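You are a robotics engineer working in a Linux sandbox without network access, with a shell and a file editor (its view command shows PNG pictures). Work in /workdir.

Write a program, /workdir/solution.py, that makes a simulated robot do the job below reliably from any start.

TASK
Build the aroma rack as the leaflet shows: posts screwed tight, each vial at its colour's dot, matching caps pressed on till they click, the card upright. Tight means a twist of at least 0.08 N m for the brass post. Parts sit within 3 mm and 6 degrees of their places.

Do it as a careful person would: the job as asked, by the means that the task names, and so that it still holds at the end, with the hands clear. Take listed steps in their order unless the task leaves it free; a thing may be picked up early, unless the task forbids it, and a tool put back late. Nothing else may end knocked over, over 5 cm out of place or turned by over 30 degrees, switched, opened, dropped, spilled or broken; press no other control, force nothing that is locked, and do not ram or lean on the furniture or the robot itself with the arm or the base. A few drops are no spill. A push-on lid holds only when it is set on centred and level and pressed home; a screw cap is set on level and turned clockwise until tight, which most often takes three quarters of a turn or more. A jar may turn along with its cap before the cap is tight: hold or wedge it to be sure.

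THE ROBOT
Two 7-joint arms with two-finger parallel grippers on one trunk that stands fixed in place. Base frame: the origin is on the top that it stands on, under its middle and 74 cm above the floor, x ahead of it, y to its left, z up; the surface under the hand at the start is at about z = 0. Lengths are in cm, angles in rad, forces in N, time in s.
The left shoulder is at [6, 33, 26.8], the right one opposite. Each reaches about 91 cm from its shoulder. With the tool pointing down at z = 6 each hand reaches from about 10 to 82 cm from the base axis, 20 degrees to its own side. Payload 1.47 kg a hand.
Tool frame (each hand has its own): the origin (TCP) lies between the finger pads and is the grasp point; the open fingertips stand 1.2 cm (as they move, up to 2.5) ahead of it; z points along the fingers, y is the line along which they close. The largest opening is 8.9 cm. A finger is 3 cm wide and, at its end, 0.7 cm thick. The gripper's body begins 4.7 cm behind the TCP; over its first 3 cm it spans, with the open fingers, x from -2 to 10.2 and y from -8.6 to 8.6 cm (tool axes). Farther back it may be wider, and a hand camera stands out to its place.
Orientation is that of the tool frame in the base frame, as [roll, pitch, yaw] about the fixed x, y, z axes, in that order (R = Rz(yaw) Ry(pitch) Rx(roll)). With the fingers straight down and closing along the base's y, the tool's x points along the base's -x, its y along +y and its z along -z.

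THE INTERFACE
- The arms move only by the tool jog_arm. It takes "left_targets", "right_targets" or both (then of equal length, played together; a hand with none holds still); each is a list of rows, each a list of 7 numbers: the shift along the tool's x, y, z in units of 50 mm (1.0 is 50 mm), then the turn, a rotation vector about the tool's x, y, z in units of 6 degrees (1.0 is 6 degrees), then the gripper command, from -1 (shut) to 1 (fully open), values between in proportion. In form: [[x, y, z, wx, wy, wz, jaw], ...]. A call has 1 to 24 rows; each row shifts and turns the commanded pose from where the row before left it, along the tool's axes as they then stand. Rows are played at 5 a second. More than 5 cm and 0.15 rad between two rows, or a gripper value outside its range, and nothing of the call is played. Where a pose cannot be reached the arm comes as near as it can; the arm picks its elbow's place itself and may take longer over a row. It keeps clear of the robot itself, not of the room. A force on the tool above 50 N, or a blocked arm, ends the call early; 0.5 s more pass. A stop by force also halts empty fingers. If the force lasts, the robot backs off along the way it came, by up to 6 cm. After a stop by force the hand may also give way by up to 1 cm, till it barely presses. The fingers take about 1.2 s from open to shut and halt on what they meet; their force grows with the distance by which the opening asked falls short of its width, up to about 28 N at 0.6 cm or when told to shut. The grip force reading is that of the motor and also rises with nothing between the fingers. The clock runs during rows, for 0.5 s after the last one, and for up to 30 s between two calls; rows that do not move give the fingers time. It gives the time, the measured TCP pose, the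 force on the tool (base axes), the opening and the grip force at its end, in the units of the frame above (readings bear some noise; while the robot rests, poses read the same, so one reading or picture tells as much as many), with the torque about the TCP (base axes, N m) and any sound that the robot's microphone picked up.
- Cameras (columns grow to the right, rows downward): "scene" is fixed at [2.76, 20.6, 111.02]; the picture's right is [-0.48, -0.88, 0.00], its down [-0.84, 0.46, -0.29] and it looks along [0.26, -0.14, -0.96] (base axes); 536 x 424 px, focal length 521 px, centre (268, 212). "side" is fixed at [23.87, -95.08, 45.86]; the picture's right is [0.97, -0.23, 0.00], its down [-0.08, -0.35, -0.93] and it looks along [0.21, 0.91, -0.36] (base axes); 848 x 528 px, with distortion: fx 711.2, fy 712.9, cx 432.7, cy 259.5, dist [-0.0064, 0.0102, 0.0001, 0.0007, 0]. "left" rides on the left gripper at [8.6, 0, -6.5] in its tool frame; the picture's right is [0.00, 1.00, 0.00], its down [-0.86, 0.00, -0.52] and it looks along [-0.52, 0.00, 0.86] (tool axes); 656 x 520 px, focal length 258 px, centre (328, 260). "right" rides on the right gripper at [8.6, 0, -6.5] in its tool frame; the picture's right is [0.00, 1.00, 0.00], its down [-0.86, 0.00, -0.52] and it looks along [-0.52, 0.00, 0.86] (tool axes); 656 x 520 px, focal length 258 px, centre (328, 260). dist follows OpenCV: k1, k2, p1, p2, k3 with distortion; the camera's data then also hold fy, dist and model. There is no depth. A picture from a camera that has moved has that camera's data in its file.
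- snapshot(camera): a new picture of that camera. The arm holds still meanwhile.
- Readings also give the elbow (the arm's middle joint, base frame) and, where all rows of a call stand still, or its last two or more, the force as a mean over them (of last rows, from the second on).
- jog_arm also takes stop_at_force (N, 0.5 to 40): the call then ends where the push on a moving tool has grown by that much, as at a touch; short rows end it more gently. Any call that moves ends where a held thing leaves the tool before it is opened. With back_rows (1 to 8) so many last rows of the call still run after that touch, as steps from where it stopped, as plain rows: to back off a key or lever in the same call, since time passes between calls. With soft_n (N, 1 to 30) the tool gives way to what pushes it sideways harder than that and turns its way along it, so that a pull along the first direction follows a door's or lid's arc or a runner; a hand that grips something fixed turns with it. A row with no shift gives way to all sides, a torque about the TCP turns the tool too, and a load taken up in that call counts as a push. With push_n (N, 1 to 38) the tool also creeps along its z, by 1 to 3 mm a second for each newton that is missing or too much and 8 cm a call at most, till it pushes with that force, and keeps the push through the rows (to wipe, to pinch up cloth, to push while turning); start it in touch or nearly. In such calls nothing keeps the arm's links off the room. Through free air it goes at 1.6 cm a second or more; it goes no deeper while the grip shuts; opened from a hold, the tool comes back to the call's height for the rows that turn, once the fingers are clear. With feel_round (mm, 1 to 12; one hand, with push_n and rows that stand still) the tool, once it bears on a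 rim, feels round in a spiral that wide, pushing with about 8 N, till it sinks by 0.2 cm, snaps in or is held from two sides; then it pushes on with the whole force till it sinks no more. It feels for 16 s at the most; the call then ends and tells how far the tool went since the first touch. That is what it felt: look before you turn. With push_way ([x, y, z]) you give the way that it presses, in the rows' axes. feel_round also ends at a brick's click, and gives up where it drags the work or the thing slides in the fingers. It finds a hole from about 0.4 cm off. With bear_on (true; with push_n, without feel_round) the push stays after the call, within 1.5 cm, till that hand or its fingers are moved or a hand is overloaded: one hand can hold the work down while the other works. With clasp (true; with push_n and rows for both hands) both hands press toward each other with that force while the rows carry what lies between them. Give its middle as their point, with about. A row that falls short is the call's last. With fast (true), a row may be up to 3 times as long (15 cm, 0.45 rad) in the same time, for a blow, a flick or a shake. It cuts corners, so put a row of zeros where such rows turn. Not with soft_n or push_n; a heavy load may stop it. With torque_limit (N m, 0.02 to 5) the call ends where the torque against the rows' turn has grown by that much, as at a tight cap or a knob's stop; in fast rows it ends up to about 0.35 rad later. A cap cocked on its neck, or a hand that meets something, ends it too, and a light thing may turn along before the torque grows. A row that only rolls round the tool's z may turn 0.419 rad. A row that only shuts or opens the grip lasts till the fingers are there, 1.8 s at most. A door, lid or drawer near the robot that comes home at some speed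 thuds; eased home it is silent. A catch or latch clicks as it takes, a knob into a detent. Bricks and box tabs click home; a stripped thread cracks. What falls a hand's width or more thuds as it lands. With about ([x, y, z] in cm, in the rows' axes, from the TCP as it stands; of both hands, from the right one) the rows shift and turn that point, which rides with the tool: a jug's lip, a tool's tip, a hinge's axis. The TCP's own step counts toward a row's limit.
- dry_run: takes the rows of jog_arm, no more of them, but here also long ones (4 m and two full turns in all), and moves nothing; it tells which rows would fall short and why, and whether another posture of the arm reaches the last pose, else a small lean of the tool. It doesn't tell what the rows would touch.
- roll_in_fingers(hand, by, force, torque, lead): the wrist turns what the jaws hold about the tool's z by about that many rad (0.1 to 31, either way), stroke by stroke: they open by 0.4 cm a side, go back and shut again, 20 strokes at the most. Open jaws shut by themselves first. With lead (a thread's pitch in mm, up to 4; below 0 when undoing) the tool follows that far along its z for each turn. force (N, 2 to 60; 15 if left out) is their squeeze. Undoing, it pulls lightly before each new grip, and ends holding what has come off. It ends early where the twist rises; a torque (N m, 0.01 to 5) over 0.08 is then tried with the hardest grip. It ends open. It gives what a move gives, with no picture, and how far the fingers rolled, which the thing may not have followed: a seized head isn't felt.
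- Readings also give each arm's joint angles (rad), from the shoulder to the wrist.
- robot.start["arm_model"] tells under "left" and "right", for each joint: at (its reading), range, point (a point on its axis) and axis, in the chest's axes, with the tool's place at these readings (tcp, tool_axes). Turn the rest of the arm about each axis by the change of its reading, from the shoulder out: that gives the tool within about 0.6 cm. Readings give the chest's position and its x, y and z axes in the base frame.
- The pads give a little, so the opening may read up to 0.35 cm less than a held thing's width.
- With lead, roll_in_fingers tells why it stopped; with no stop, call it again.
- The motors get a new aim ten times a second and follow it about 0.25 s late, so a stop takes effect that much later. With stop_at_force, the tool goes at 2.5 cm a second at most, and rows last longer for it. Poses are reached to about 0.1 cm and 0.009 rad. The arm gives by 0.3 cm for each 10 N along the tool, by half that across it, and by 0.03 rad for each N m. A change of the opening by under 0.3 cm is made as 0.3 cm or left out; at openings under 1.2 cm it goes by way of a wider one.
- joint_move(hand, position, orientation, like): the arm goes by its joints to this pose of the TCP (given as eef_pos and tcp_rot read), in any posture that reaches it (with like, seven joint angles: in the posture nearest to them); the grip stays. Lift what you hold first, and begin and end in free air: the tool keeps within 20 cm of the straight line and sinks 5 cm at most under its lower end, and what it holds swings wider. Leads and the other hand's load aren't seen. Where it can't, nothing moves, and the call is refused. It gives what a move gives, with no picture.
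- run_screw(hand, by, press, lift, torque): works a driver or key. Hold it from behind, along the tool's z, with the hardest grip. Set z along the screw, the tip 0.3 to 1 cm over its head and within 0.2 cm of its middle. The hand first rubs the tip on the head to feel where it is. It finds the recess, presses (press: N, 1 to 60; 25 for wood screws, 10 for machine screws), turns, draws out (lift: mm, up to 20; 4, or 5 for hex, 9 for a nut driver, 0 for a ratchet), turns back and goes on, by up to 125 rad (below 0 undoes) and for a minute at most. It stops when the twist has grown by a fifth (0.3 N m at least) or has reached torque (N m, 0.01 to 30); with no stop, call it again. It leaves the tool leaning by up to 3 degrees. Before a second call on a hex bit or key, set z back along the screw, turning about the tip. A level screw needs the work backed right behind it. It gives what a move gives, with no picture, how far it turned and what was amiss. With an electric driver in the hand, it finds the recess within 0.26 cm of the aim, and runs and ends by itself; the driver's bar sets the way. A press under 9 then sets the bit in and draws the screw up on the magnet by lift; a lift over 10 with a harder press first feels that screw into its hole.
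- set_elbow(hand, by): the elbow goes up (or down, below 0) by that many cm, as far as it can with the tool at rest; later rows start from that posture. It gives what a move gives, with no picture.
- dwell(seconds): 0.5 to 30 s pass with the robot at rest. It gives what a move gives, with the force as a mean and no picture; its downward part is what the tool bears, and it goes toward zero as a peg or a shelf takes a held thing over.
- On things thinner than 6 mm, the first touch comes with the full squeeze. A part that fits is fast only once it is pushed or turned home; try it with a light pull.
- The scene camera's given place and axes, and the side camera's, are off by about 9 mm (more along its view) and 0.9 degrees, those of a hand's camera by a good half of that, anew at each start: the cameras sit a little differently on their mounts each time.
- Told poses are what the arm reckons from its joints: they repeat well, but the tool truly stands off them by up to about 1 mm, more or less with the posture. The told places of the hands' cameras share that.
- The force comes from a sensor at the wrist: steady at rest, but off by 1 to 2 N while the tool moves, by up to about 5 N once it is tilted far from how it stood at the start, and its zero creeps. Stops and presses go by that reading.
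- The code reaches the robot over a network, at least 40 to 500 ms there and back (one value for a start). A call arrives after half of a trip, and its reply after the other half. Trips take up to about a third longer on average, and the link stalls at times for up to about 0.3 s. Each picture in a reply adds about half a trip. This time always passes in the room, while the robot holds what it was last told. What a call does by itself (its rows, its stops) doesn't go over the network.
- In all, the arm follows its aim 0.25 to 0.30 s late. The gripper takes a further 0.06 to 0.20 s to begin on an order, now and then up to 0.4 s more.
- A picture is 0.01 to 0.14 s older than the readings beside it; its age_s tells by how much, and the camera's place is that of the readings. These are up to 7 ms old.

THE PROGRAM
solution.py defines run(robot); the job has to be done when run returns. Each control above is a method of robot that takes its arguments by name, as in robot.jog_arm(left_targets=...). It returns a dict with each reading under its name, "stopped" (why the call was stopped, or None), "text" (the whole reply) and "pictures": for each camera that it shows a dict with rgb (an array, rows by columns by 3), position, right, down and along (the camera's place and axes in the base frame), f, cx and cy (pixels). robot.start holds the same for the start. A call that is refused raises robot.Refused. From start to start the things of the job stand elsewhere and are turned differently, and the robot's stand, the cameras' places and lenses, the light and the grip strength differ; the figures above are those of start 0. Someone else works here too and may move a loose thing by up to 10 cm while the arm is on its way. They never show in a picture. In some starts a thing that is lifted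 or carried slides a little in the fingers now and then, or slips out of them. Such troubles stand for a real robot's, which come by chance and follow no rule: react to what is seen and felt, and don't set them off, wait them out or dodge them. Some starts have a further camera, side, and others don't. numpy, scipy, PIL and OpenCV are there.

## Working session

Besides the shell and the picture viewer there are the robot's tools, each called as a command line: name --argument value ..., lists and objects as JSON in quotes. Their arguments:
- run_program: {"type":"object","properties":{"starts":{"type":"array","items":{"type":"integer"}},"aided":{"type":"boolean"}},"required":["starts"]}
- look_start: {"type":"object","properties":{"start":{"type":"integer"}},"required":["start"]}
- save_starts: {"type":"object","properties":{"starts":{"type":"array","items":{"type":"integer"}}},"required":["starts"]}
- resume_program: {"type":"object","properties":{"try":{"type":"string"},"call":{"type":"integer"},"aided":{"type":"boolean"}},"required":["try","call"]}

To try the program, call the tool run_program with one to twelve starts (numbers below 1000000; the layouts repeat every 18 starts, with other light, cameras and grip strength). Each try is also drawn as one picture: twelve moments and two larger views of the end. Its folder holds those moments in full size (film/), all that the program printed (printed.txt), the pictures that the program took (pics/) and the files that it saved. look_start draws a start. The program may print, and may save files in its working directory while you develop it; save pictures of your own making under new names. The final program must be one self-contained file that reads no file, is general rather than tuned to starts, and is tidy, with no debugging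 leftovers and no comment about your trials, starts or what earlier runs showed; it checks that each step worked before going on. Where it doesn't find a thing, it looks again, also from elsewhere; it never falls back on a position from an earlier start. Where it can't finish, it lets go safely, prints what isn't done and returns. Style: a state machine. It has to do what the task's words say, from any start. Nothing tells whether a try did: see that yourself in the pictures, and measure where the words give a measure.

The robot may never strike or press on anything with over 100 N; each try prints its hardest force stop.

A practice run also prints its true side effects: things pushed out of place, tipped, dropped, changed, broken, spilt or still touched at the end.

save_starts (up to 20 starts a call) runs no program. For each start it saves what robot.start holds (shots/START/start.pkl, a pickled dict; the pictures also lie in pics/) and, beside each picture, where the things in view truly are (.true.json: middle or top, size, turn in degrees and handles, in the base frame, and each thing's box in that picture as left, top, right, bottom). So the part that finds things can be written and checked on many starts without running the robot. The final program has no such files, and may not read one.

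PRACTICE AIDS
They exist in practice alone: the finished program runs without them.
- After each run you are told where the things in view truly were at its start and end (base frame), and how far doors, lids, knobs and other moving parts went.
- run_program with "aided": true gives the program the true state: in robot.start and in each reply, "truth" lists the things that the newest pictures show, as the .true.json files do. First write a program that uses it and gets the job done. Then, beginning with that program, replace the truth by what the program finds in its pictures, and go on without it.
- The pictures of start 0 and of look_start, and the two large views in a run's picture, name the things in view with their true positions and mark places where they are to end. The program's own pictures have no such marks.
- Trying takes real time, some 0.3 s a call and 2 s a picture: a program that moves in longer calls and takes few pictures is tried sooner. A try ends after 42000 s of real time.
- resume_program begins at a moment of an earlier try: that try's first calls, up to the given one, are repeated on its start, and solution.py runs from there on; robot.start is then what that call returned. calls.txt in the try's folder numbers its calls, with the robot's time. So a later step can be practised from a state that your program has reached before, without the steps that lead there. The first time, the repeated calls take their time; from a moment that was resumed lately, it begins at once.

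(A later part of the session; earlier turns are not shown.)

run_program --starts '[558,559,561,581,583,566,570,590,573,574]'

```text
start 558: the program ran to its end; ended at 1214 s after 539 calls; force stops 0; side effects: none; picture: runs/079_start558/film.png
truly, at the start (base frame, cm): aroma rack base middle [22.7, 6.3, 2.6], turned 86.0 degrees; holed rail middle [43.6, 14.7, 1.4], turned 56.0 degrees; cherry vial middle [32.0, 32.9, 5.8], turned -91.0 degrees; lemon vial middle [29.2, 39.9, 5.8], turned -91.0 degrees; mint vial middle [39.0, 32.7, 5.8], turned -91.0 degrees; violet vial middle [22.2, 40.1, 5.8], turned -91.0 degrees; pepper vial middle [36.2, 39.8, 5.8], turned -91.0 degrees; key card middle [43.0, -20.3, 5.4], turned -91.0 degrees; brass post middle [19.1, 32.6, 1.7], turned 119.0 degrees; brass post middle [23.6, -17.0, 3.7], turned -91.0 degrees; red vial cap middle [26.2, -29.2, 1.8], turned 84.0 degrees; yellow vial cap middle [31.0, -19.2, 1.8], turned 133.0 degrees; green vial cap middle [35.4, -26.7, 1.8], turned -6.0 degrees; purple vial cap middle [40.0, -14.9, 1.8], turned 88.0 degrees; black vial cap middle [23.0, -22.4, 1.8], turned 154.0 degrees; beige work board middle [34.1, 7.8, 1.6], turned -91.0 degrees
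truly, at the end (base frame, cm): aroma rack base middle [23.3, 8.0, 2.6], turned 89.0 degrees; holed rail middle [23.0, 4.0, 7.8], turned 89.0 degrees; cherry vial middle [22.9, -4.8, 7.0], turned 86.0 degrees; lemon vial middle [22.9, -0.4, 7.0], turned 43.0 degrees; mint vial middle [23.0, 4.0, 7.0], turned -166.0 degrees; violet vial middle [23.0, 8.4, 7.0], turned -152.0 degrees; pepper vial middle [23.1, 12.8, 7.0], turned 47.0 degrees; key card middle [23.2, 22.4, 7.6], turned 89.0 degrees; brass post middle [22.8, -8.6, 5.9], turned 24.0 degrees; brass post middle [23.1, 16.6, 5.9], turned -148.0 degrees; red vial cap middle [22.9, -4.8, 11.6], turned 38.0 degrees; yellow vial cap middle [22.9, -0.4, 11.6], turned -122.0 degrees; green vial cap middle [23.0, 4.0, 11.6], turned -142.0 degrees; purple vial cap middle [23.0, 8.4, 11.6], turned -3.0 degrees; black vial cap middle [23.1, 12.8, 11.6], turned 169.0 degrees
The aroma rack is built.

start 559: the program ran to its end; ended at 1294 s after 683 calls; force stops 0; side effects: none; picture: runs/079_start559/film.png
truly, at the start (base frame, cm): aroma rack base middle [15.1, 0.4, 2.6], turned 98.0 degrees; holed rail middle [44.7, 11.6, 1.4], turned -44.0 degrees; cherry vial middle [27.1, 26.4, 5.8], turned -91.0 degrees; lemon vial middle [24.1, 33.4, 5.8], turned -91.0 degrees; mint vial middle [34.1, 26.3, 5.8], turned -91.0 degrees; violet vial middle [17.1, 33.5, 5.8], turned -91.0 degrees; pepper vial middle [31.1, 33.3, 5.8], turned -91.0 degrees; key card middle [38.5, -26.8, 5.4], turned -91.0 degrees; brass post middle [9.7, 24.0, 0.8], turned 116.0 degrees; brass post middle [9.1, -21.3, 0.8], turned -86.0 degrees; red vial cap middle [22.9, -32.0, 1.8], turned 49.0 degrees;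 yellow vial cap middle [26.6, -23.6, 1.8], turned -91.0 degrees; green vial cap middle [30.5, -30.7, 1.8], turned -91.0 degrees; purple vial cap middle [33.1, -23.7, 1.8], turned -91.0 degrees; black vial cap middle [17.6, -35.0, 1.8], turned 111.0 degrees; beige work board middle [29.3, 1.3, 1.6], turned -91.0 degrees
truly, at the end (base frame, cm): aroma rack base middle [28.2, 1.5, 2.6], turned 99.0 degrees; holed rail middle [28.7, -2.5, 7.8], turned -81.0 degrees; cherry vial middle [30.1, -11.2, 7.0], turned -96.0 degrees; lemon vial middle [29.4, -6.9, 7.0], turned -172.0 degrees; mint vial middle [28.6, -2.5, 7.0], turned -126.0 degrees; violet vial middle [27.9, 1.8, 7.0], turned -172.0 degrees; pepper vial middle [27.2, 6.1, 7.0], turned 175.0 degrees; key card middle [25.6, 15.5, 7.6], turned 99.0 degrees; brass post middle [26.5, 9.9, 5.9], turned -22.0 degrees; red vial cap middle [30.1, -11.2, 11.6], turned 28.0 degrees; yellow vial cap middle [29.4, -6.9, 11.6], turned -171.0 degrees; green vial cap middle [28.6, -2.5, 11.6], turned 24.0 degrees; purple vial cap middle [27.9, 1.8, 11.6], turned -171.0 degrees; black vial cap middle [27.2, 6.1, 11.6], turned -30.0 degrees
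The aroma rack is built.

start 561: the program ran to its end; ended at 1165 s after 543 calls; force stops 0; side effects: none; picture: runs/079_start561/film.png
truly, at the start (base frame, cm): aroma rack base middle [20.4, 2.2, 2.6], turned -90.0 degrees; holed rail middle [33.0, -1.2, 1.4], turned 85.0 degrees; cherry vial middle [28.2, 27.2, 5.8], turned -90.0 degrees; lemon vial middle [25.2, 34.2, 5.8], turned -90.0 degrees; mint vial middle [35.2, 27.2, 5.8], turned -90.0 degrees; violet vial middle [18.2, 34.2, 5.8], turned -90.0 degrees; pepper vial middle [32.2, 34.2, 5.8], turned -90.0 degrees; key card middle [40.2, -25.8, 5.4], turned -90.0 degrees; brass post middle [12.8, 24.7, 1.1], turned -145.0 degrees; brass post middle [21.3, -19.5, 1.7], turned 150.0 degrees; red vial cap middle [25.2, -29.8, 1.8], turned -90.0 degrees; yellow vial cap middle [26.1, -21.6, 1.8], turned -93.0 degrees; green vial cap middle [30.4, -33.8, 1.8], turned 11.0 degrees; purple vial cap middle [32.6, -26.1, 1.8], turned -67.0 degrees; black vial cap middle [18.2, -29.8, 1.8], turned -90.0 degrees; aroma rack leaflet middle [57.7, -38.0, 13.3], turned -90.0 degrees
truly, at the end (base frame, cm): aroma rack base middle [22.7, 4.0, 2.6], turned -90.0 degrees; holed rail middle [22.9, 7.9, 7.8], turned -90.0 degrees; cherry vial middle [23.1, 16.7, 7.0], turned -2.0 degrees; lemon vial middle [23.1, 12.3, 7.0], turned 105.0 degrees; mint vial middle [22.9, 7.9, 7.0], turned -75.0 degrees; violet vial middle [23.0, 3.5, 7.0], turned -30.0 degrees; pepper vial middle [22.9, -0.8, 7.0], turned -102.0 degrees; key card middle [22.9, -10.3, 7.6], turned -90.0 degrees; brass post middle [23.1, 20.6, 5.9], turned -141.0 degrees; brass post middle [22.9, -4.6, 5.9], turned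 146.0 degrees; red vial cap middle [23.1, 16.7, 11.6], turned 179.0 degrees; yellow vial cap middle [23.1, 12.3, 11.6], turned 57.0 degrees; green vial cap middle [22.9, 7.9, 11.6], turned -34.0 degrees; purple vial cap middle [23.0, 3.5, 11.6], turned 129.0 degrees; black vial cap middle [22.9, -0.8, 11.6], turned -178.0 degrees
The aroma rack is built.

start 581: the program ran to its end; ended at 1130 s after 569 calls; force stops 0; side effects: none; picture: runs/079_start581/film.png
truly, at the start (base frame, cm): aroma rack base middle [20.4, -7.8, 2.6], turned -90.0 degrees; holed rail middle [41.1, 2.6, 1.4], turned 139.0 degrees; cherry vial middle [28.2, 17.2, 5.8], turned -90.0 degrees; lemon vial middle [25.2, 24.2, 5.8], turned -90.0 degrees; mint vial middle [35.2, 17.2, 5.8], turned -90.0 degrees; violet vial middle [18.2, 24.2, 5.8], turned -90.0 degrees; pepper vial middle [32.2, 24.2, 5.8], turned -90.0 degrees; key card middle [40.2, -35.8, 5.4], turned -90.0 degrees; brass post middle [10.9, 14.3, 0.8], turned 102.0 degrees; brass post middle [21.2, -35.9, 1.7], turned -32.0 degrees; red vial cap middle [25.3, -44.1, 1.8], turned -147.0 degrees; yellow vial cap middle [27.4, -34.1, 1.8], turned 100.0 degrees; green vial cap middle [36.4, -39.8, 1.8], turned -91.0 degrees; purple vial cap middle [36.5, -34.6, 1.8], turned 64.0 degrees; black vial cap middle [18.2, -39.8, 1.8], turned -90.0 degrees; aroma rack leaflet middle [58.2, -42.3, 13.3], turned -89.0 degrees
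truly, at the end (base frame, cm): aroma rack base middle [20.3, -7.8, 2.6], turned -90.0 degrees; holed rail middle [20.6, -3.8, 7.8], turned -90.0 degrees; cherry vial middle [20.6, 4.9, 7.0], turned 60.0 degrees; lemon vial middle [20.6, 0.5, 7.0], turned 165.0 degrees; mint vial middle [20.6, -3.8, 7.0], turned 90.0 degrees; violet vial middle [20.6, -8.2, 7.0], turned 32.0 degrees; pepper vial middle [20.5, -12.6, 7.0], turned -134.0 degrees; key card middle [20.7, -22.1, 7.6], turned -90.0 degrees; brass post middle [20.6, -16.4, 5.9], turned -165.0 degrees; brass post middle [20.5, 8.8, 5.9], turned -103.0 degrees; red vial cap middle [20.6, 4.9, 11.6], turned -72.0 degrees; yellow vial cap middle [20.6, 0.5, 11.6], turned 11.0 degrees; green vial cap middle [20.6, -3.8, 11.6], turned 165.0 degrees; purple vial cap middle [20.6, -8.2, 11.6], turned -176.0 degrees; black vial cap middle [20.5, -12.6, 11.6], turned -180.0 degrees
The aroma rack is built.

start 583: the program ran to its end; ended at 1270 s after 580 calls; force stops 0; side effects: none; picture: runs/079_start583/film.png
truly, at the start (base frame, cm): aroma rack base middle [15.6, -6.8, 2.3], turned -102.0 degrees; holed rail middle [49.8, -5.2, 1.4], turned -121.0 degrees; cherry vial middle [33.2, 12.2, 5.8], turned -90.0 degrees; lemon vial middle [30.2, 19.2, 5.8], turned -90.0 degrees; mint vial middle [40.2, 12.2, 5.8], turned -90.0 degrees; violet vial middle [23.2, 19.2, 5.8], turned -90.0 degrees; pepper vial middle [37.2, 19.2, 5.8], turned -90.0 degrees; key card middle [45.2, -40.8, 5.4], turned -90.0 degrees; brass post middle [26.4, 9.0, 1.7], turned -71.0 degrees; brass post middle [17.5, -31.1, 0.8], turned -81.0 degrees; red vial cap middle [30.2, -44.8, 1.8], turned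 -90.0 degrees; yellow vial cap middle [34.8, -35.0, 1.8], turned 51.0 degrees; green vial cap middle [37.1, -43.0, 1.8], turned 73.0 degrees; purple vial cap middle [39.7, -37.8, 1.8], turned -90.0 degrees; black vial cap middle [9.0, -43.2, 0.9], turned 92.0 degrees; aroma rack leaflet middle [62.6, -51.8, 13.3], turned -90.0 degrees
truly, at the end (base frame, cm): aroma rack base middle [30.7, -12.6, 2.6], turned -100.0 degrees; holed rail middle [31.8, -8.6, 7.8], turned -100.0 degrees; cherry vial middle [33.3, 0.0, 7.0], turned -99.0 degrees; lemon vial middle [32.6, -4.3, 7.0], turned 68.0 degrees; violet vial middle [31.0, -13.0, 7.0], turned -40.0 degrees; pepper vial middle [30.2, -17.3, 7.0], turned -25.0 degrees; key card middle [28.5, -26.7, 7.6], turned -100.0 degrees; brass post middle [33.9, 3.7, 5.9], turned -100.0 degrees; brass post middle [29.5, -21.1, 5.9], turned -147.0 degrees; red vial cap middle [33.3, 0.0, 11.6], turned -68.0 degrees; yellow vial cap middle [32.6, -4.3, 11.6], turned -153.0 degrees; green vial cap middle [31.7, -8.7, 11.6], turned 92.0 degrees; purple vial cap middle [31.0, -13.0, 11.6], turned 35.0 degrees; black vial cap middle [30.2, -17.3, 11.6], turned 96.0 degrees
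The aroma rack is built.

start 566: the program ran to its end; ended at 1220 s after 646 calls; force stops 0; side effects: none; picture: runs/079_start566/film.png
truly, at the start (base frame, cm): aroma rack base middle [15.5, 3.7, 2.6], turned 104.0 degrees; holed rail middle [32.9, -4.9, 1.4], turned -77.0 degrees; cherry vial middle [28.2, 27.2, 5.8], turned -90.0 degrees; lemon vial middle [25.2, 34.2, 5.8], turned -90.0 degrees; mint vial middle [35.2, 27.2, 5.8], turned -90.0 degrees; violet vial middle [18.2, 34.2, 5.8], turned -90.0 degrees; pepper vial middle [32.2, 34.2, 5.8], turned -90.0 degrees; key card middle [40.2, -25.8, 5.4], turned -90.0 degrees; brass post middle [18.0, 28.5, 1.7], turned 113.0 degrees; brass post middle [9.6, -23.5, 0.8], turned 3.0 degrees; red vial cap middle [23.1, -33.2, 1.8], turned 174.0 degrees; yellow vial cap middle [26.9, -26.3, 1.8], turned 47.0 degrees; green vial cap middle [32.2, -29.8, 1.8], turned -90.0 degrees; purple vial cap middle [34.7, -22.8, 1.8], turned -90.0 degrees; black vial cap middle [17.2, -28.6, 1.8], turned 1.0 degrees; beige work board middle [30.7, 2.2, 1.6], turned -90.0 degrees
truly, at the end (base frame, cm): aroma rack base middle [19.8, 2.6, 2.6], turned 90.0 degrees; holed rail middle [19.6, -1.5, 7.8], turned -90.0 degrees; cherry vial middle [19.6, -10.3, 7.0], turned -105.0 degrees; lemon vial middle [19.5, -5.9, 7.0], turned -90.0 degrees; mint vial middle [19.6, -1.4, 7.0], turned -150.0 degrees; violet vial middle [19.5, 3.0, 7.0], turned -165.0 degrees; pepper vial middle [19.5, 7.3, 7.0], turned 61.0 degrees; key card middle [19.4, 16.8, 7.6], turned 90.0 degrees; brass post middle [19.6, -14.0, 5.9], turned -140.0 degrees; brass post middle [19.5, 11.2, 5.9], turned 25.0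 degrees; red vial cap middle [19.6, -10.3, 11.6], turned -152.0 degrees; yellow vial cap middle [19.5, -5.9, 11.6], turned 153.0 degrees; green vial cap middle [19.6, -1.4, 11.6], turned 30.0 degrees; purple vial cap middle [19.5, 3.0, 11.6], turned 60.0 degrees; black vial cap middle [19.5, 7.3, 11.6], turned 16.0 degrees
The aroma rack is built.

start 570: the program ran to its end; ended at 1142 s after 589 calls; force stops 0; side effects: none; picture: runs/079_start570/film.png
truly, at the start (base frame, cm): aroma rack base middle [19.5, -6.9, 2.6], turned -90.0 degrees; holed rail middle [38.2, -13.7, 1.4], turned 110.0 degrees; cherry vial middle [27.3, 18.1, 5.8], turned -90.0 degrees; lemon vial middle [24.3, 25.1, 5.8], turned -90.0 degrees; mint vial middle [34.3, 18.2, 5.8], turned -90.0 degrees; violet vial middle [17.3, 25.1, 5.8], turned -90.0 degrees; pepper vial middle [31.3, 25.1, 5.8], turned -90.0 degrees; key card middle [39.4, -34.8, 5.4], turned -90.0 degrees; brass post middle [9.8, 13.9, 0.8], turned 61.0 degrees; brass post middle [19.2, -35.0, 1.7], turned -34.0 degrees; red vial cap middle [24.8, -41.5, 1.8], turned -176.0 degrees; yellow vial cap middle [27.1, -23.0, 1.8], turned -81.0 degrees; green vial cap middle [34.7, -40.1, 1.8], turned -2.0 degrees; purple vial cap middle [34.8, -34.5, 1.8], turned 9.0 degrees; black vial cap middle [17.4, -38.9, 1.8], turned -90.0 degrees; beige work board middle [29.8, -6.9, 1.6], turned -90.0 degrees
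truly, at the end (base frame, cm): aroma rack base middle [19.7, -6.8, 2.6], turned -90.0 degrees; holed rail middle [20.0, -2.7, 7.8], turned 90.0 degrees; cherry vial middle [20.0, 6.0, 7.0], turned -30.0 degrees; lemon vial middle [19.9, 1.6, 7.0], turned 132.0 degrees; mint vial middle [19.9, -2.8, 7.0], turned -60.0 degrees; violet vial middle [20.0, -7.2, 7.0], turned 31.0 degrees; pepper vial middle [20.0, -11.5, 7.0], turned 74.0 degrees; key card middle [20.0, -21.0, 7.6], turned -90.0 degrees; brass post middle [19.9, 9.8, 5.9], turned -73.0 degrees; brass post middle [20.0, -15.4, 5.9], turned 12.0 degrees; red vial cap middle [20.0, 6.0, 11.6], turned 95.0 degrees; yellow vial cap middle [19.9, 1.6, 11.6], turned -126.0 degrees; green vial cap middle [19.9, -2.8, 11.6], turned 133.0 degrees; purple vial cap middle [20.0, -7.2, 11.6], turned 129.0 degrees; black vial cap middle [20.0, -11.5, 11.6], turned -18.0 degrees
The aroma rack is built.

start 590: the program ran to its end; ended at 1316 s after 645 calls; force stops 0; side effects: none; picture: runs/079_start590/film.png
truly, at the start (base frame, cm): aroma rack base middle [19.3, 1.1, 2.6], turned -90.0 degrees; holed rail middle [34.1, 0.0, 1.4], turned 75.0 degrees; cherry vial middle [27.0, 26.1, 5.8], turned -90.0 degrees; lemon vial middle [24.0, 33.1, 5.8], turned -90.0 degrees; mint vial middle [34.0, 26.1, 5.8], turned -90.0 degrees; violet vial middle [17.0, 33.1, 5.8], turned -90.0 degrees; pepper vial middle [31.0, 33.1, 5.8], turned -90.0 degrees; key card middle [39.2, -26.8, 5.4], turned -90.0 degrees; brass post middle [11.3, 23.4, 1.1], turned -180.0 degrees; brass post middle [16.9, -23.2, 1.7], turned 51.0 degrees; red vial cap middle [22.2, -34.0, 1.8], turned 1.0 degrees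; yellow vial cap middle [26.7, -21.5, 1.8], turned 62.0 degrees; green vial cap middle [35.6, -34.4, 1.8], turned -47.0 degrees; purple vial cap middle [35.0, -24.2, 1.8], turned -173.0 degrees; black vial cap middle [18.5, -29.2, 1.8], turned 46.0 degrees; beige work board middle [29.6, 1.1, 1.6], turned -90.0 degrees
truly, at the end (base frame, cm): aroma rack base middle [19.2, 0.9, 2.6], turned -90.0 degrees; holed rail middle [19.6, 4.9, 7.8], turned 90.0 degrees; cherry vial middle [19.5, 13.7, 7.0], turned -74.0 degrees; lemon vial middle [19.6, 9.2, 7.0], turned -15.0 degrees; mint vial middle [19.5, 4.9, 7.0], turned -179.0 degrees; violet vial middle [19.5, 0.5, 7.0], turned -3.0 degrees; pepper vial middle [19.6, -3.9, 7.0], turned -92.0 degrees; key card middle [19.6, -13.5, 7.6], turned -90.0 degrees; brass post middle [19.4, 17.5, 5.9], turned -103.0 degrees; brass post middle [19.6, -7.7, 5.9], turned -143.0 degrees; red vial cap middle [19.5, 13.7, 11.6], turned -169.0 degrees; yellow vial cap middle [19.6, 9.2, 11.6], turned 47.0 degrees; green vial cap middle [19.5, 4.9, 11.6], turned 64.0 degrees; purple vial cap middle [19.5, 0.5, 11.6], turned -49.0 degrees; black vial cap middle [19.6, -3.9, 11.6], turned -29.0 degrees
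truly, parts that move: door lever turns from 0 (shut) to 40 (open) degrees: -0 at the start, -0 to -0 on the way, -0 at the end
The aroma rack is built.

start 573: the program ran to its end; ended at 1106 s after 510 calls; force stops 0; side effects: none; picture: runs/079_start573/film.png
truly, at the start (base frame, cm): aroma rack base middle [21.1, 7.6, 2.6], turned 82.0 degrees; holed rail middle [47.9, 18.7, 1.4], turned -157.0 degrees; cherry vial middle [33.2, 32.2, 5.8], turned -90.0 degrees; lemon vial middle [30.2, 39.2, 5.8], turned -90.0 degrees; mint vial middle [40.2, 32.2, 5.8], turned -90.0 degrees; violet vial middle [23.2, 39.2, 5.8], turned -90.0 degrees; pepper vial middle [37.2, 39.2, 5.8], turned -90.0 degrees; key card middle [45.2, -20.8, 5.4], turned -90.0 degrees; brass post middle [18.2, 30.7, 1.4], turned -180.0 degrees; brass post middle [15.7, -13.5, 0.8], turned -34.0 degrees; red vial cap middle [30.2, -24.8, 1.8], turned -90.0 degrees; yellow vial cap middle [34.9, -19.6, 1.8], turned 56.0 degrees; green vial cap middle [39.6, -25.2, 1.8], turned 82.0 degrees; purple vial cap middle [41.5, -16.9, 1.8], turned 104.0 degrees; black vial cap middle [24.5, -30.0, 1.8], turned -152.0 degrees; beige work board middle [35.7, 7.2, 1.6], turned -90.0 degrees
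truly, at the end (base frame, cm): aroma rack base middle [27.6, 7.0, 2.6], turned 100.0 degrees; holed rail middle [28.1, 3.0, 7.8], turned 100.0 degrees; cherry vial middle [29.6, -5.6, 7.0], turned -79.0 degrees; lemon vial middle [28.8, -1.3, 7.0], turned -66.0 degrees; mint vial middle [28.1, 3.0, 7.0], turned 13.0 degrees; violet vial middle [27.3, 7.4, 7.0], turned 175.0 degrees; pepper vial middle [26.5, 11.7, 7.0], turned -81.0 degrees; key card middle [24.8, 21.1, 7.6], turned 100.0 degrees; brass post middle [25.8, 15.5, 5.9], turned -85.0 degrees; brass post middle [30.2, -9.4, 5.9], turned 96.0 degrees; red vial cap middle [29.6, -5.6, 11.6], turned -65.0 degrees; yellow vial cap middle [28.8, -1.3, 11.6], turned -53.0 degrees; green vial cap middle [28.1, 3.0, 11.6], turned -69.0 degrees; purple vial cap middle [27.3, 7.4, 11.6], turned -5.0 degrees; black vial cap middle [26.5, 11.7, 11.6], turned -157.0 degrees
The aroma rack is built.

start 574: the program ran to its end; ended at 1384 s after 633 calls; force stops 0; side effects: none; picture: runs/079_start574/film.png
truly, at the start (base frame, cm): aroma rack base middle [13.9, 4.6, 1.7], turned -89.0 degrees; holed rail middle [44.7, 11.9, 1.4], turned -80.0 degrees; cherry vial middle [33.2, 32.2, 5.8], turned -90.0 degrees; lemon vial middle [30.2, 39.2, 5.8], turned -90.0 degrees; mint vial middle [40.2, 32.2, 5.8], turned -90.0 degrees; violet vial middle [23.2, 39.2, 5.8], turned -90.0 degrees; pepper vial middle [37.2, 39.2, 5.8], turned -90.0 degrees; key card middle [45.2, -20.8, 5.4], turned -90.0 degrees; brass post middle [22.0, 32.0, 1.7], turned 145.0 degrees; brass post middle [27.8, -16.6, 1.7], turned -164.0 degrees; red vial cap middle [30.2, -24.8, 1.8], turned -90.0 degrees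; yellow vial cap middle [35.8, -18.5, 1.8], turned 153.0 degrees; green vial cap middle [38.8, -25.6, 1.8], turned 7.0 degrees; purple vial cap middle [41.2, -15.5, 1.8], turned -21.0 degrees; black vial cap middle [25.5, -23.2, 1.8], turned -165.0 degrees; beige work board middle [35.7, 7.2, 1.6], turned -90.0 degrees
truly, at the end (base frame, cm): aroma rack base middle [31.6, 7.2, 2.6], turned -70.0 degrees; holed rail middle [30.6, 11.0, 7.8], turned -70.0 degrees; cherry vial middle [27.6, 19.4, 7.0], turned 125.0 degrees; lemon vial middle [29.1, 15.2, 7.0], turned -144.0 degrees; mint vial middle [30.5, 11.1, 7.0], turned 106.0 degrees; violet vial middle [32.0, 6.9, 7.0], turned 5.0 degrees; pepper vial middle [33.5, 2.8, 7.0], turned 36.0 degrees; key card middle [36.7, -6.2, 7.6], turned -70.0 degrees; brass post middle [26.2, 22.9, 5.9], turned -75.0 degrees; brass post middle [34.8, -0.8, 5.9], turned 157.0 degrees; red vial cap middle [27.6, 19.4, 11.6], turned -56.0 degrees; yellow vial cap middle [29.1, 15.2, 11.6], turned -143.0 degrees; green vial cap middle [30.5, 11.1, 11.6], turned 55.0 degrees; purple vial cap middle [32.0, 6.9, 11.6], turned 119.0 degrees; black vial cap middle [33.5, 2.8, 11.6], turned -117.0 degrees
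The aroma rack is built.
```

```bash
cd /workdir && md5sum solution.py data/final_079.py && cat dev/pics.py && for s in 559 583; do ls runs/079_start$s/pics | grep png | tail -6 | tr '\n' ' '; echo; ls runs/079_start$s/film | tr '\n' ' '; echo; done
```

```text
6f1730f99c6ded9291b9443655cb8e2b  solution.py
6f1730f99c6ded9291b9443655cb8e2b  data/final_079.py
import cv2,glob,numpy as np,sys
d=glob.glob('/workdir/runs/'+sys.argv[1]+'*')[0]+'/pics/'
ims=[]
for a in sys.argv[2:]:
    f=glob.glob(d+a+'_*.png')[0]; im=cv2.imread(f); cv2.putText(im,f.split('/')[-1],(5,20),0,0.7,(0,0,255),2); ims.append(im)
n=2 if len(ims) in (2,4) else 3 if len(ims)>1 else 1
while len(ims)%n: ims.append(ims[0]*0)
cv2.imwrite('/workdir/v/a.png',np.vstack([np.hstack(ims[i:i+n]) for i in range(0,len(ims),n)]))
713_right.png 719_right.png 726_right.png 729_right.png 732_right.png 735_right.png 
00_0s.png 01_35s.png 02_73s.png 03_97s.png 04_168s.png 05_236s.png 06_394s.png 07_544s.png 08_830s.png 09_976s.png 10_1144s.png 11_1294s.png 
614_right.png 619_right.png 621_right.png 624_right.png 627_right.png 630_right.png 
00_0s.png 01_34s.png 02_60s.png 03_95s.png 04_164s.png 05_234s.png 06_296s.png 07_519s.png 08_757s.png 09_988s.png 10_1096s.png 11_1270s.png 
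```

View /workdir/runs/079_start559/film.png

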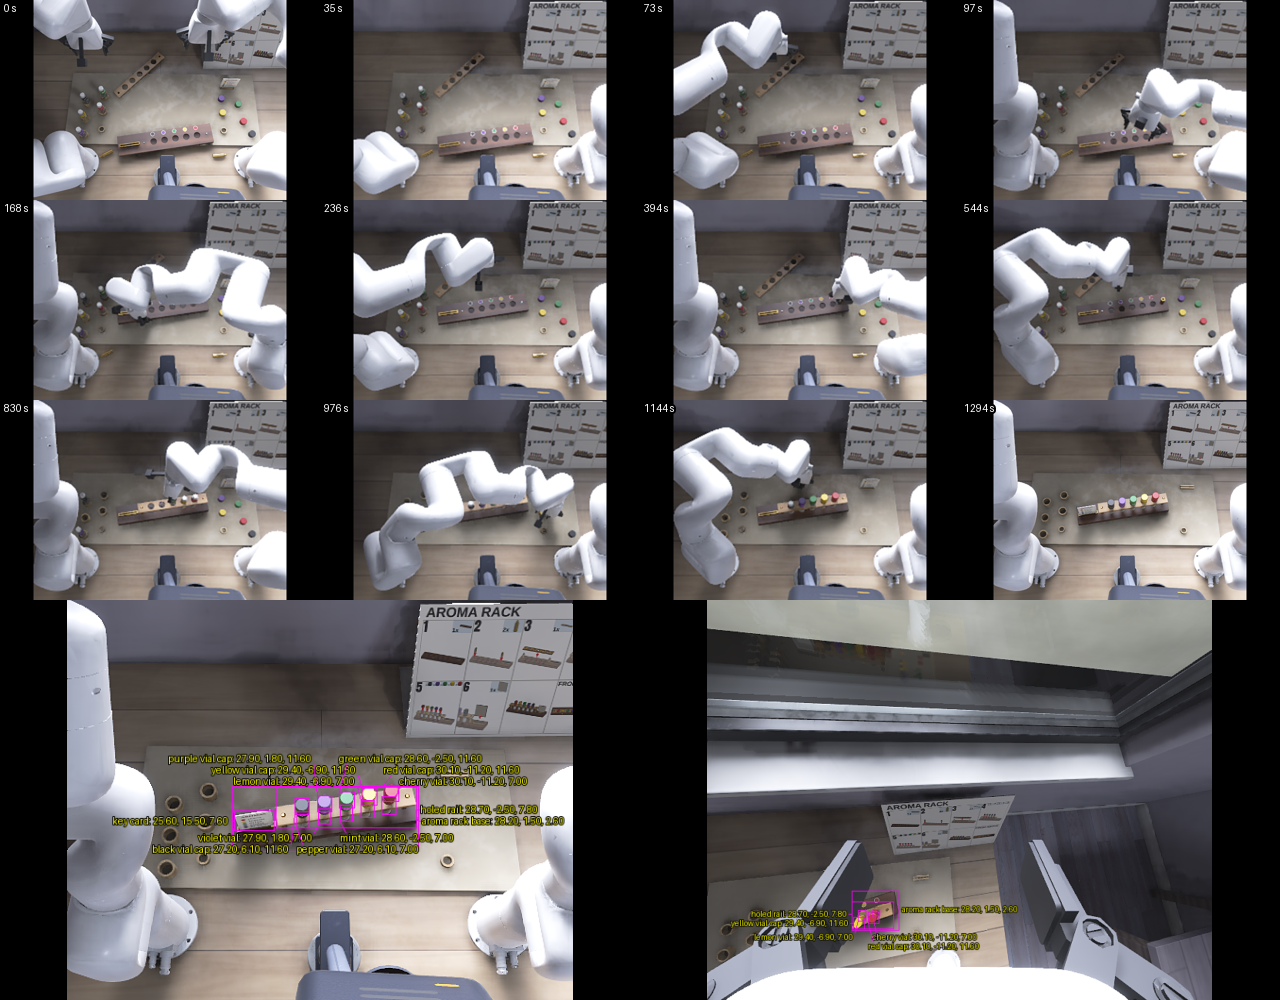

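View /workdir/runs/079_start583/film.png

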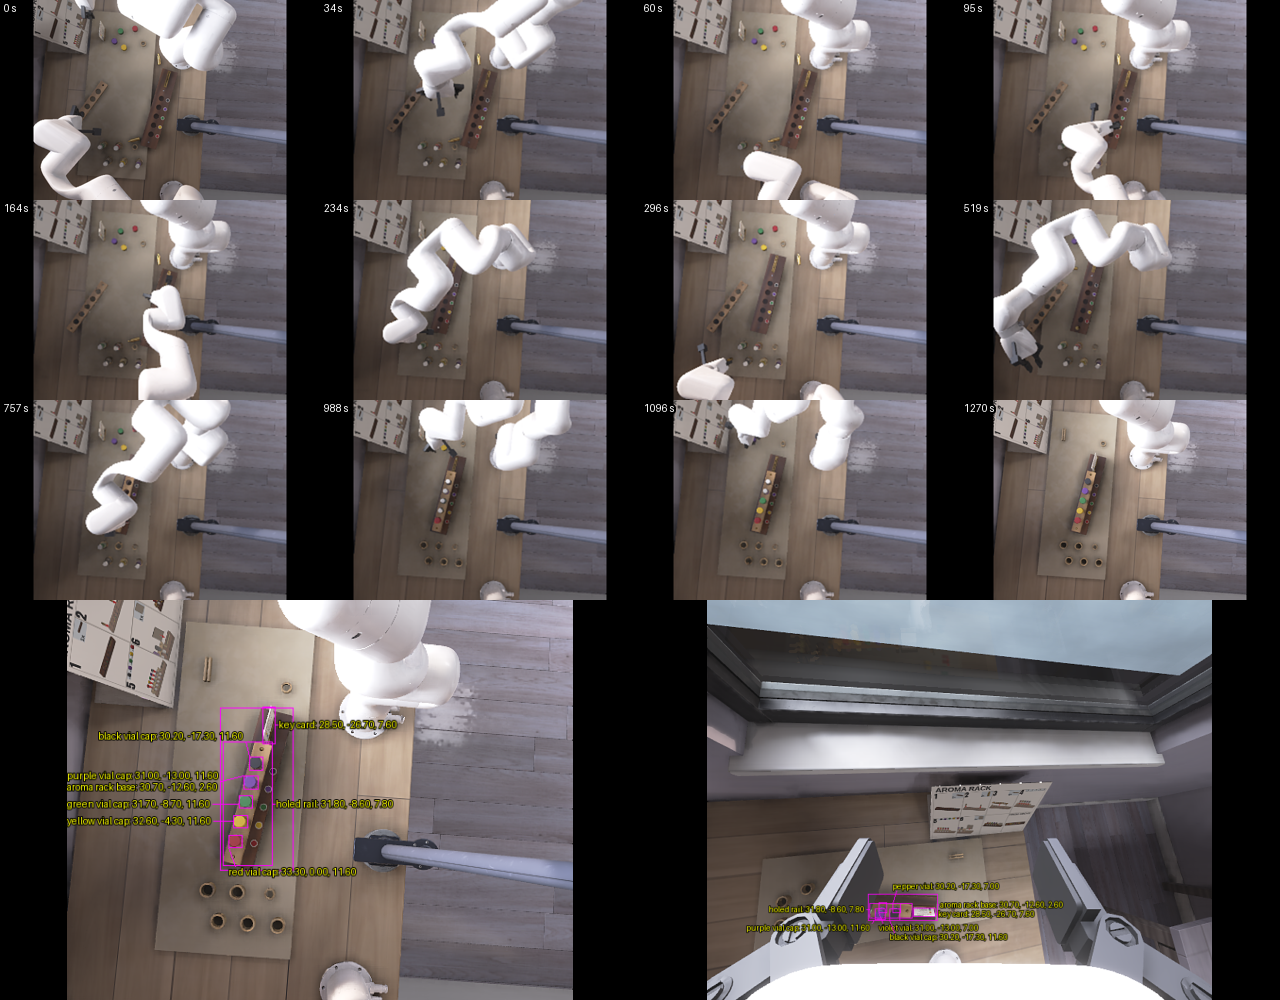

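```bash
cd /workdir && python dev/pics.py 079_start559 732 735 && cp v/a.png v/b.png && python dev/pics.py 079_start583 627 630 && python -c "
import cv2,numpy as np
cv2.imwrite('v/a.png',np.vstack([cv2.imread('v/b.png'),cv2.imread('v/a.png')]))"
```

```text
(no output)
```

View /workdir/v/a.png

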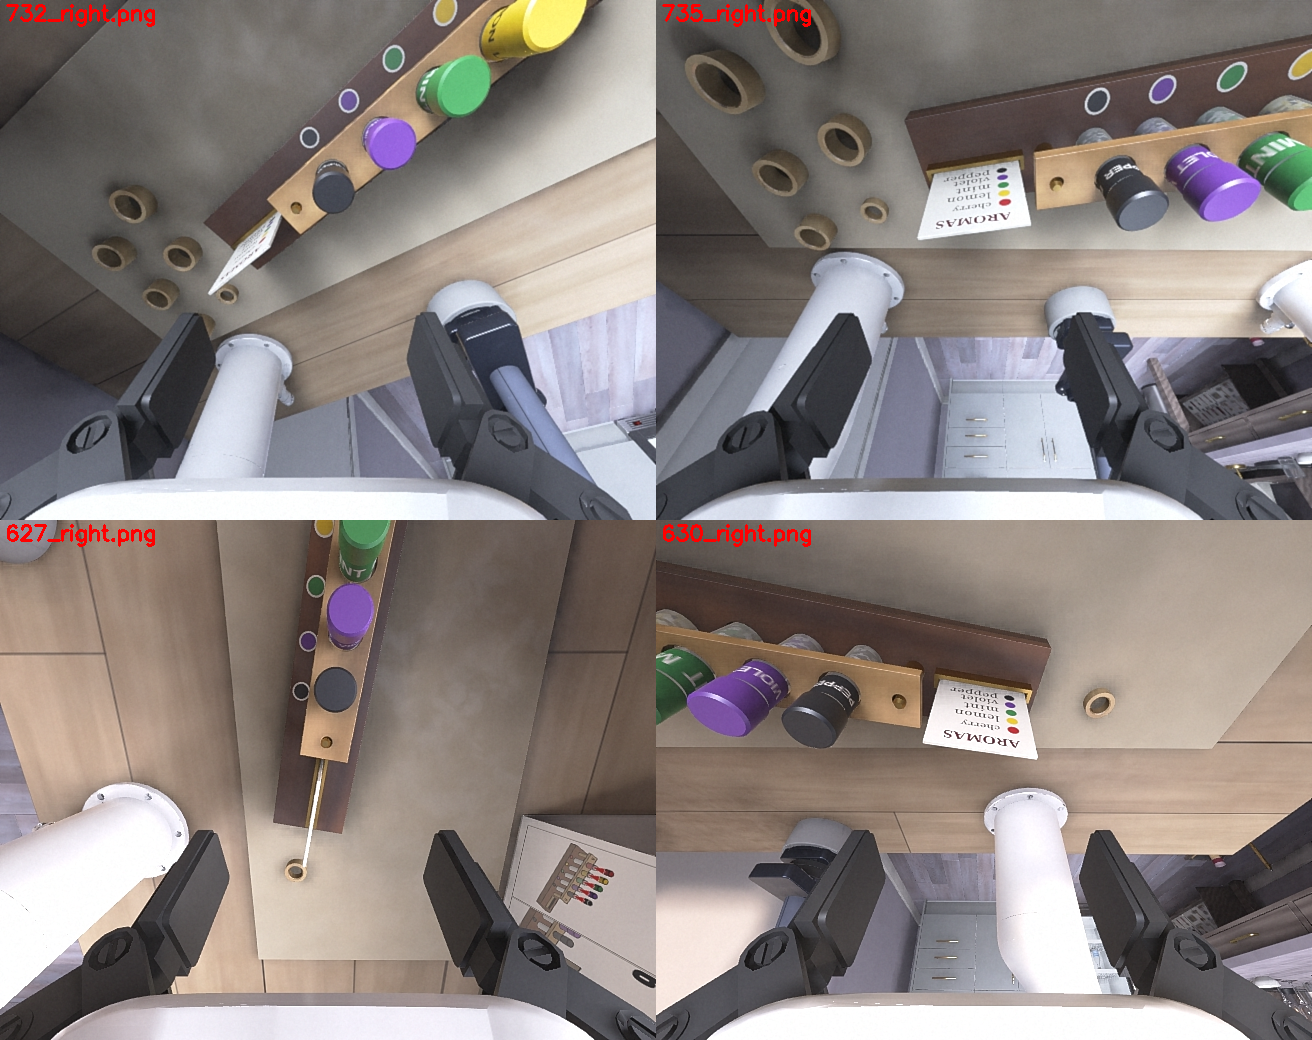

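```bash
cd /workdir && python dev/pics.py 079_start559 726 729; grep -c roll_in_fingers runs/079_start559/calls.txt
```

```text
4
```

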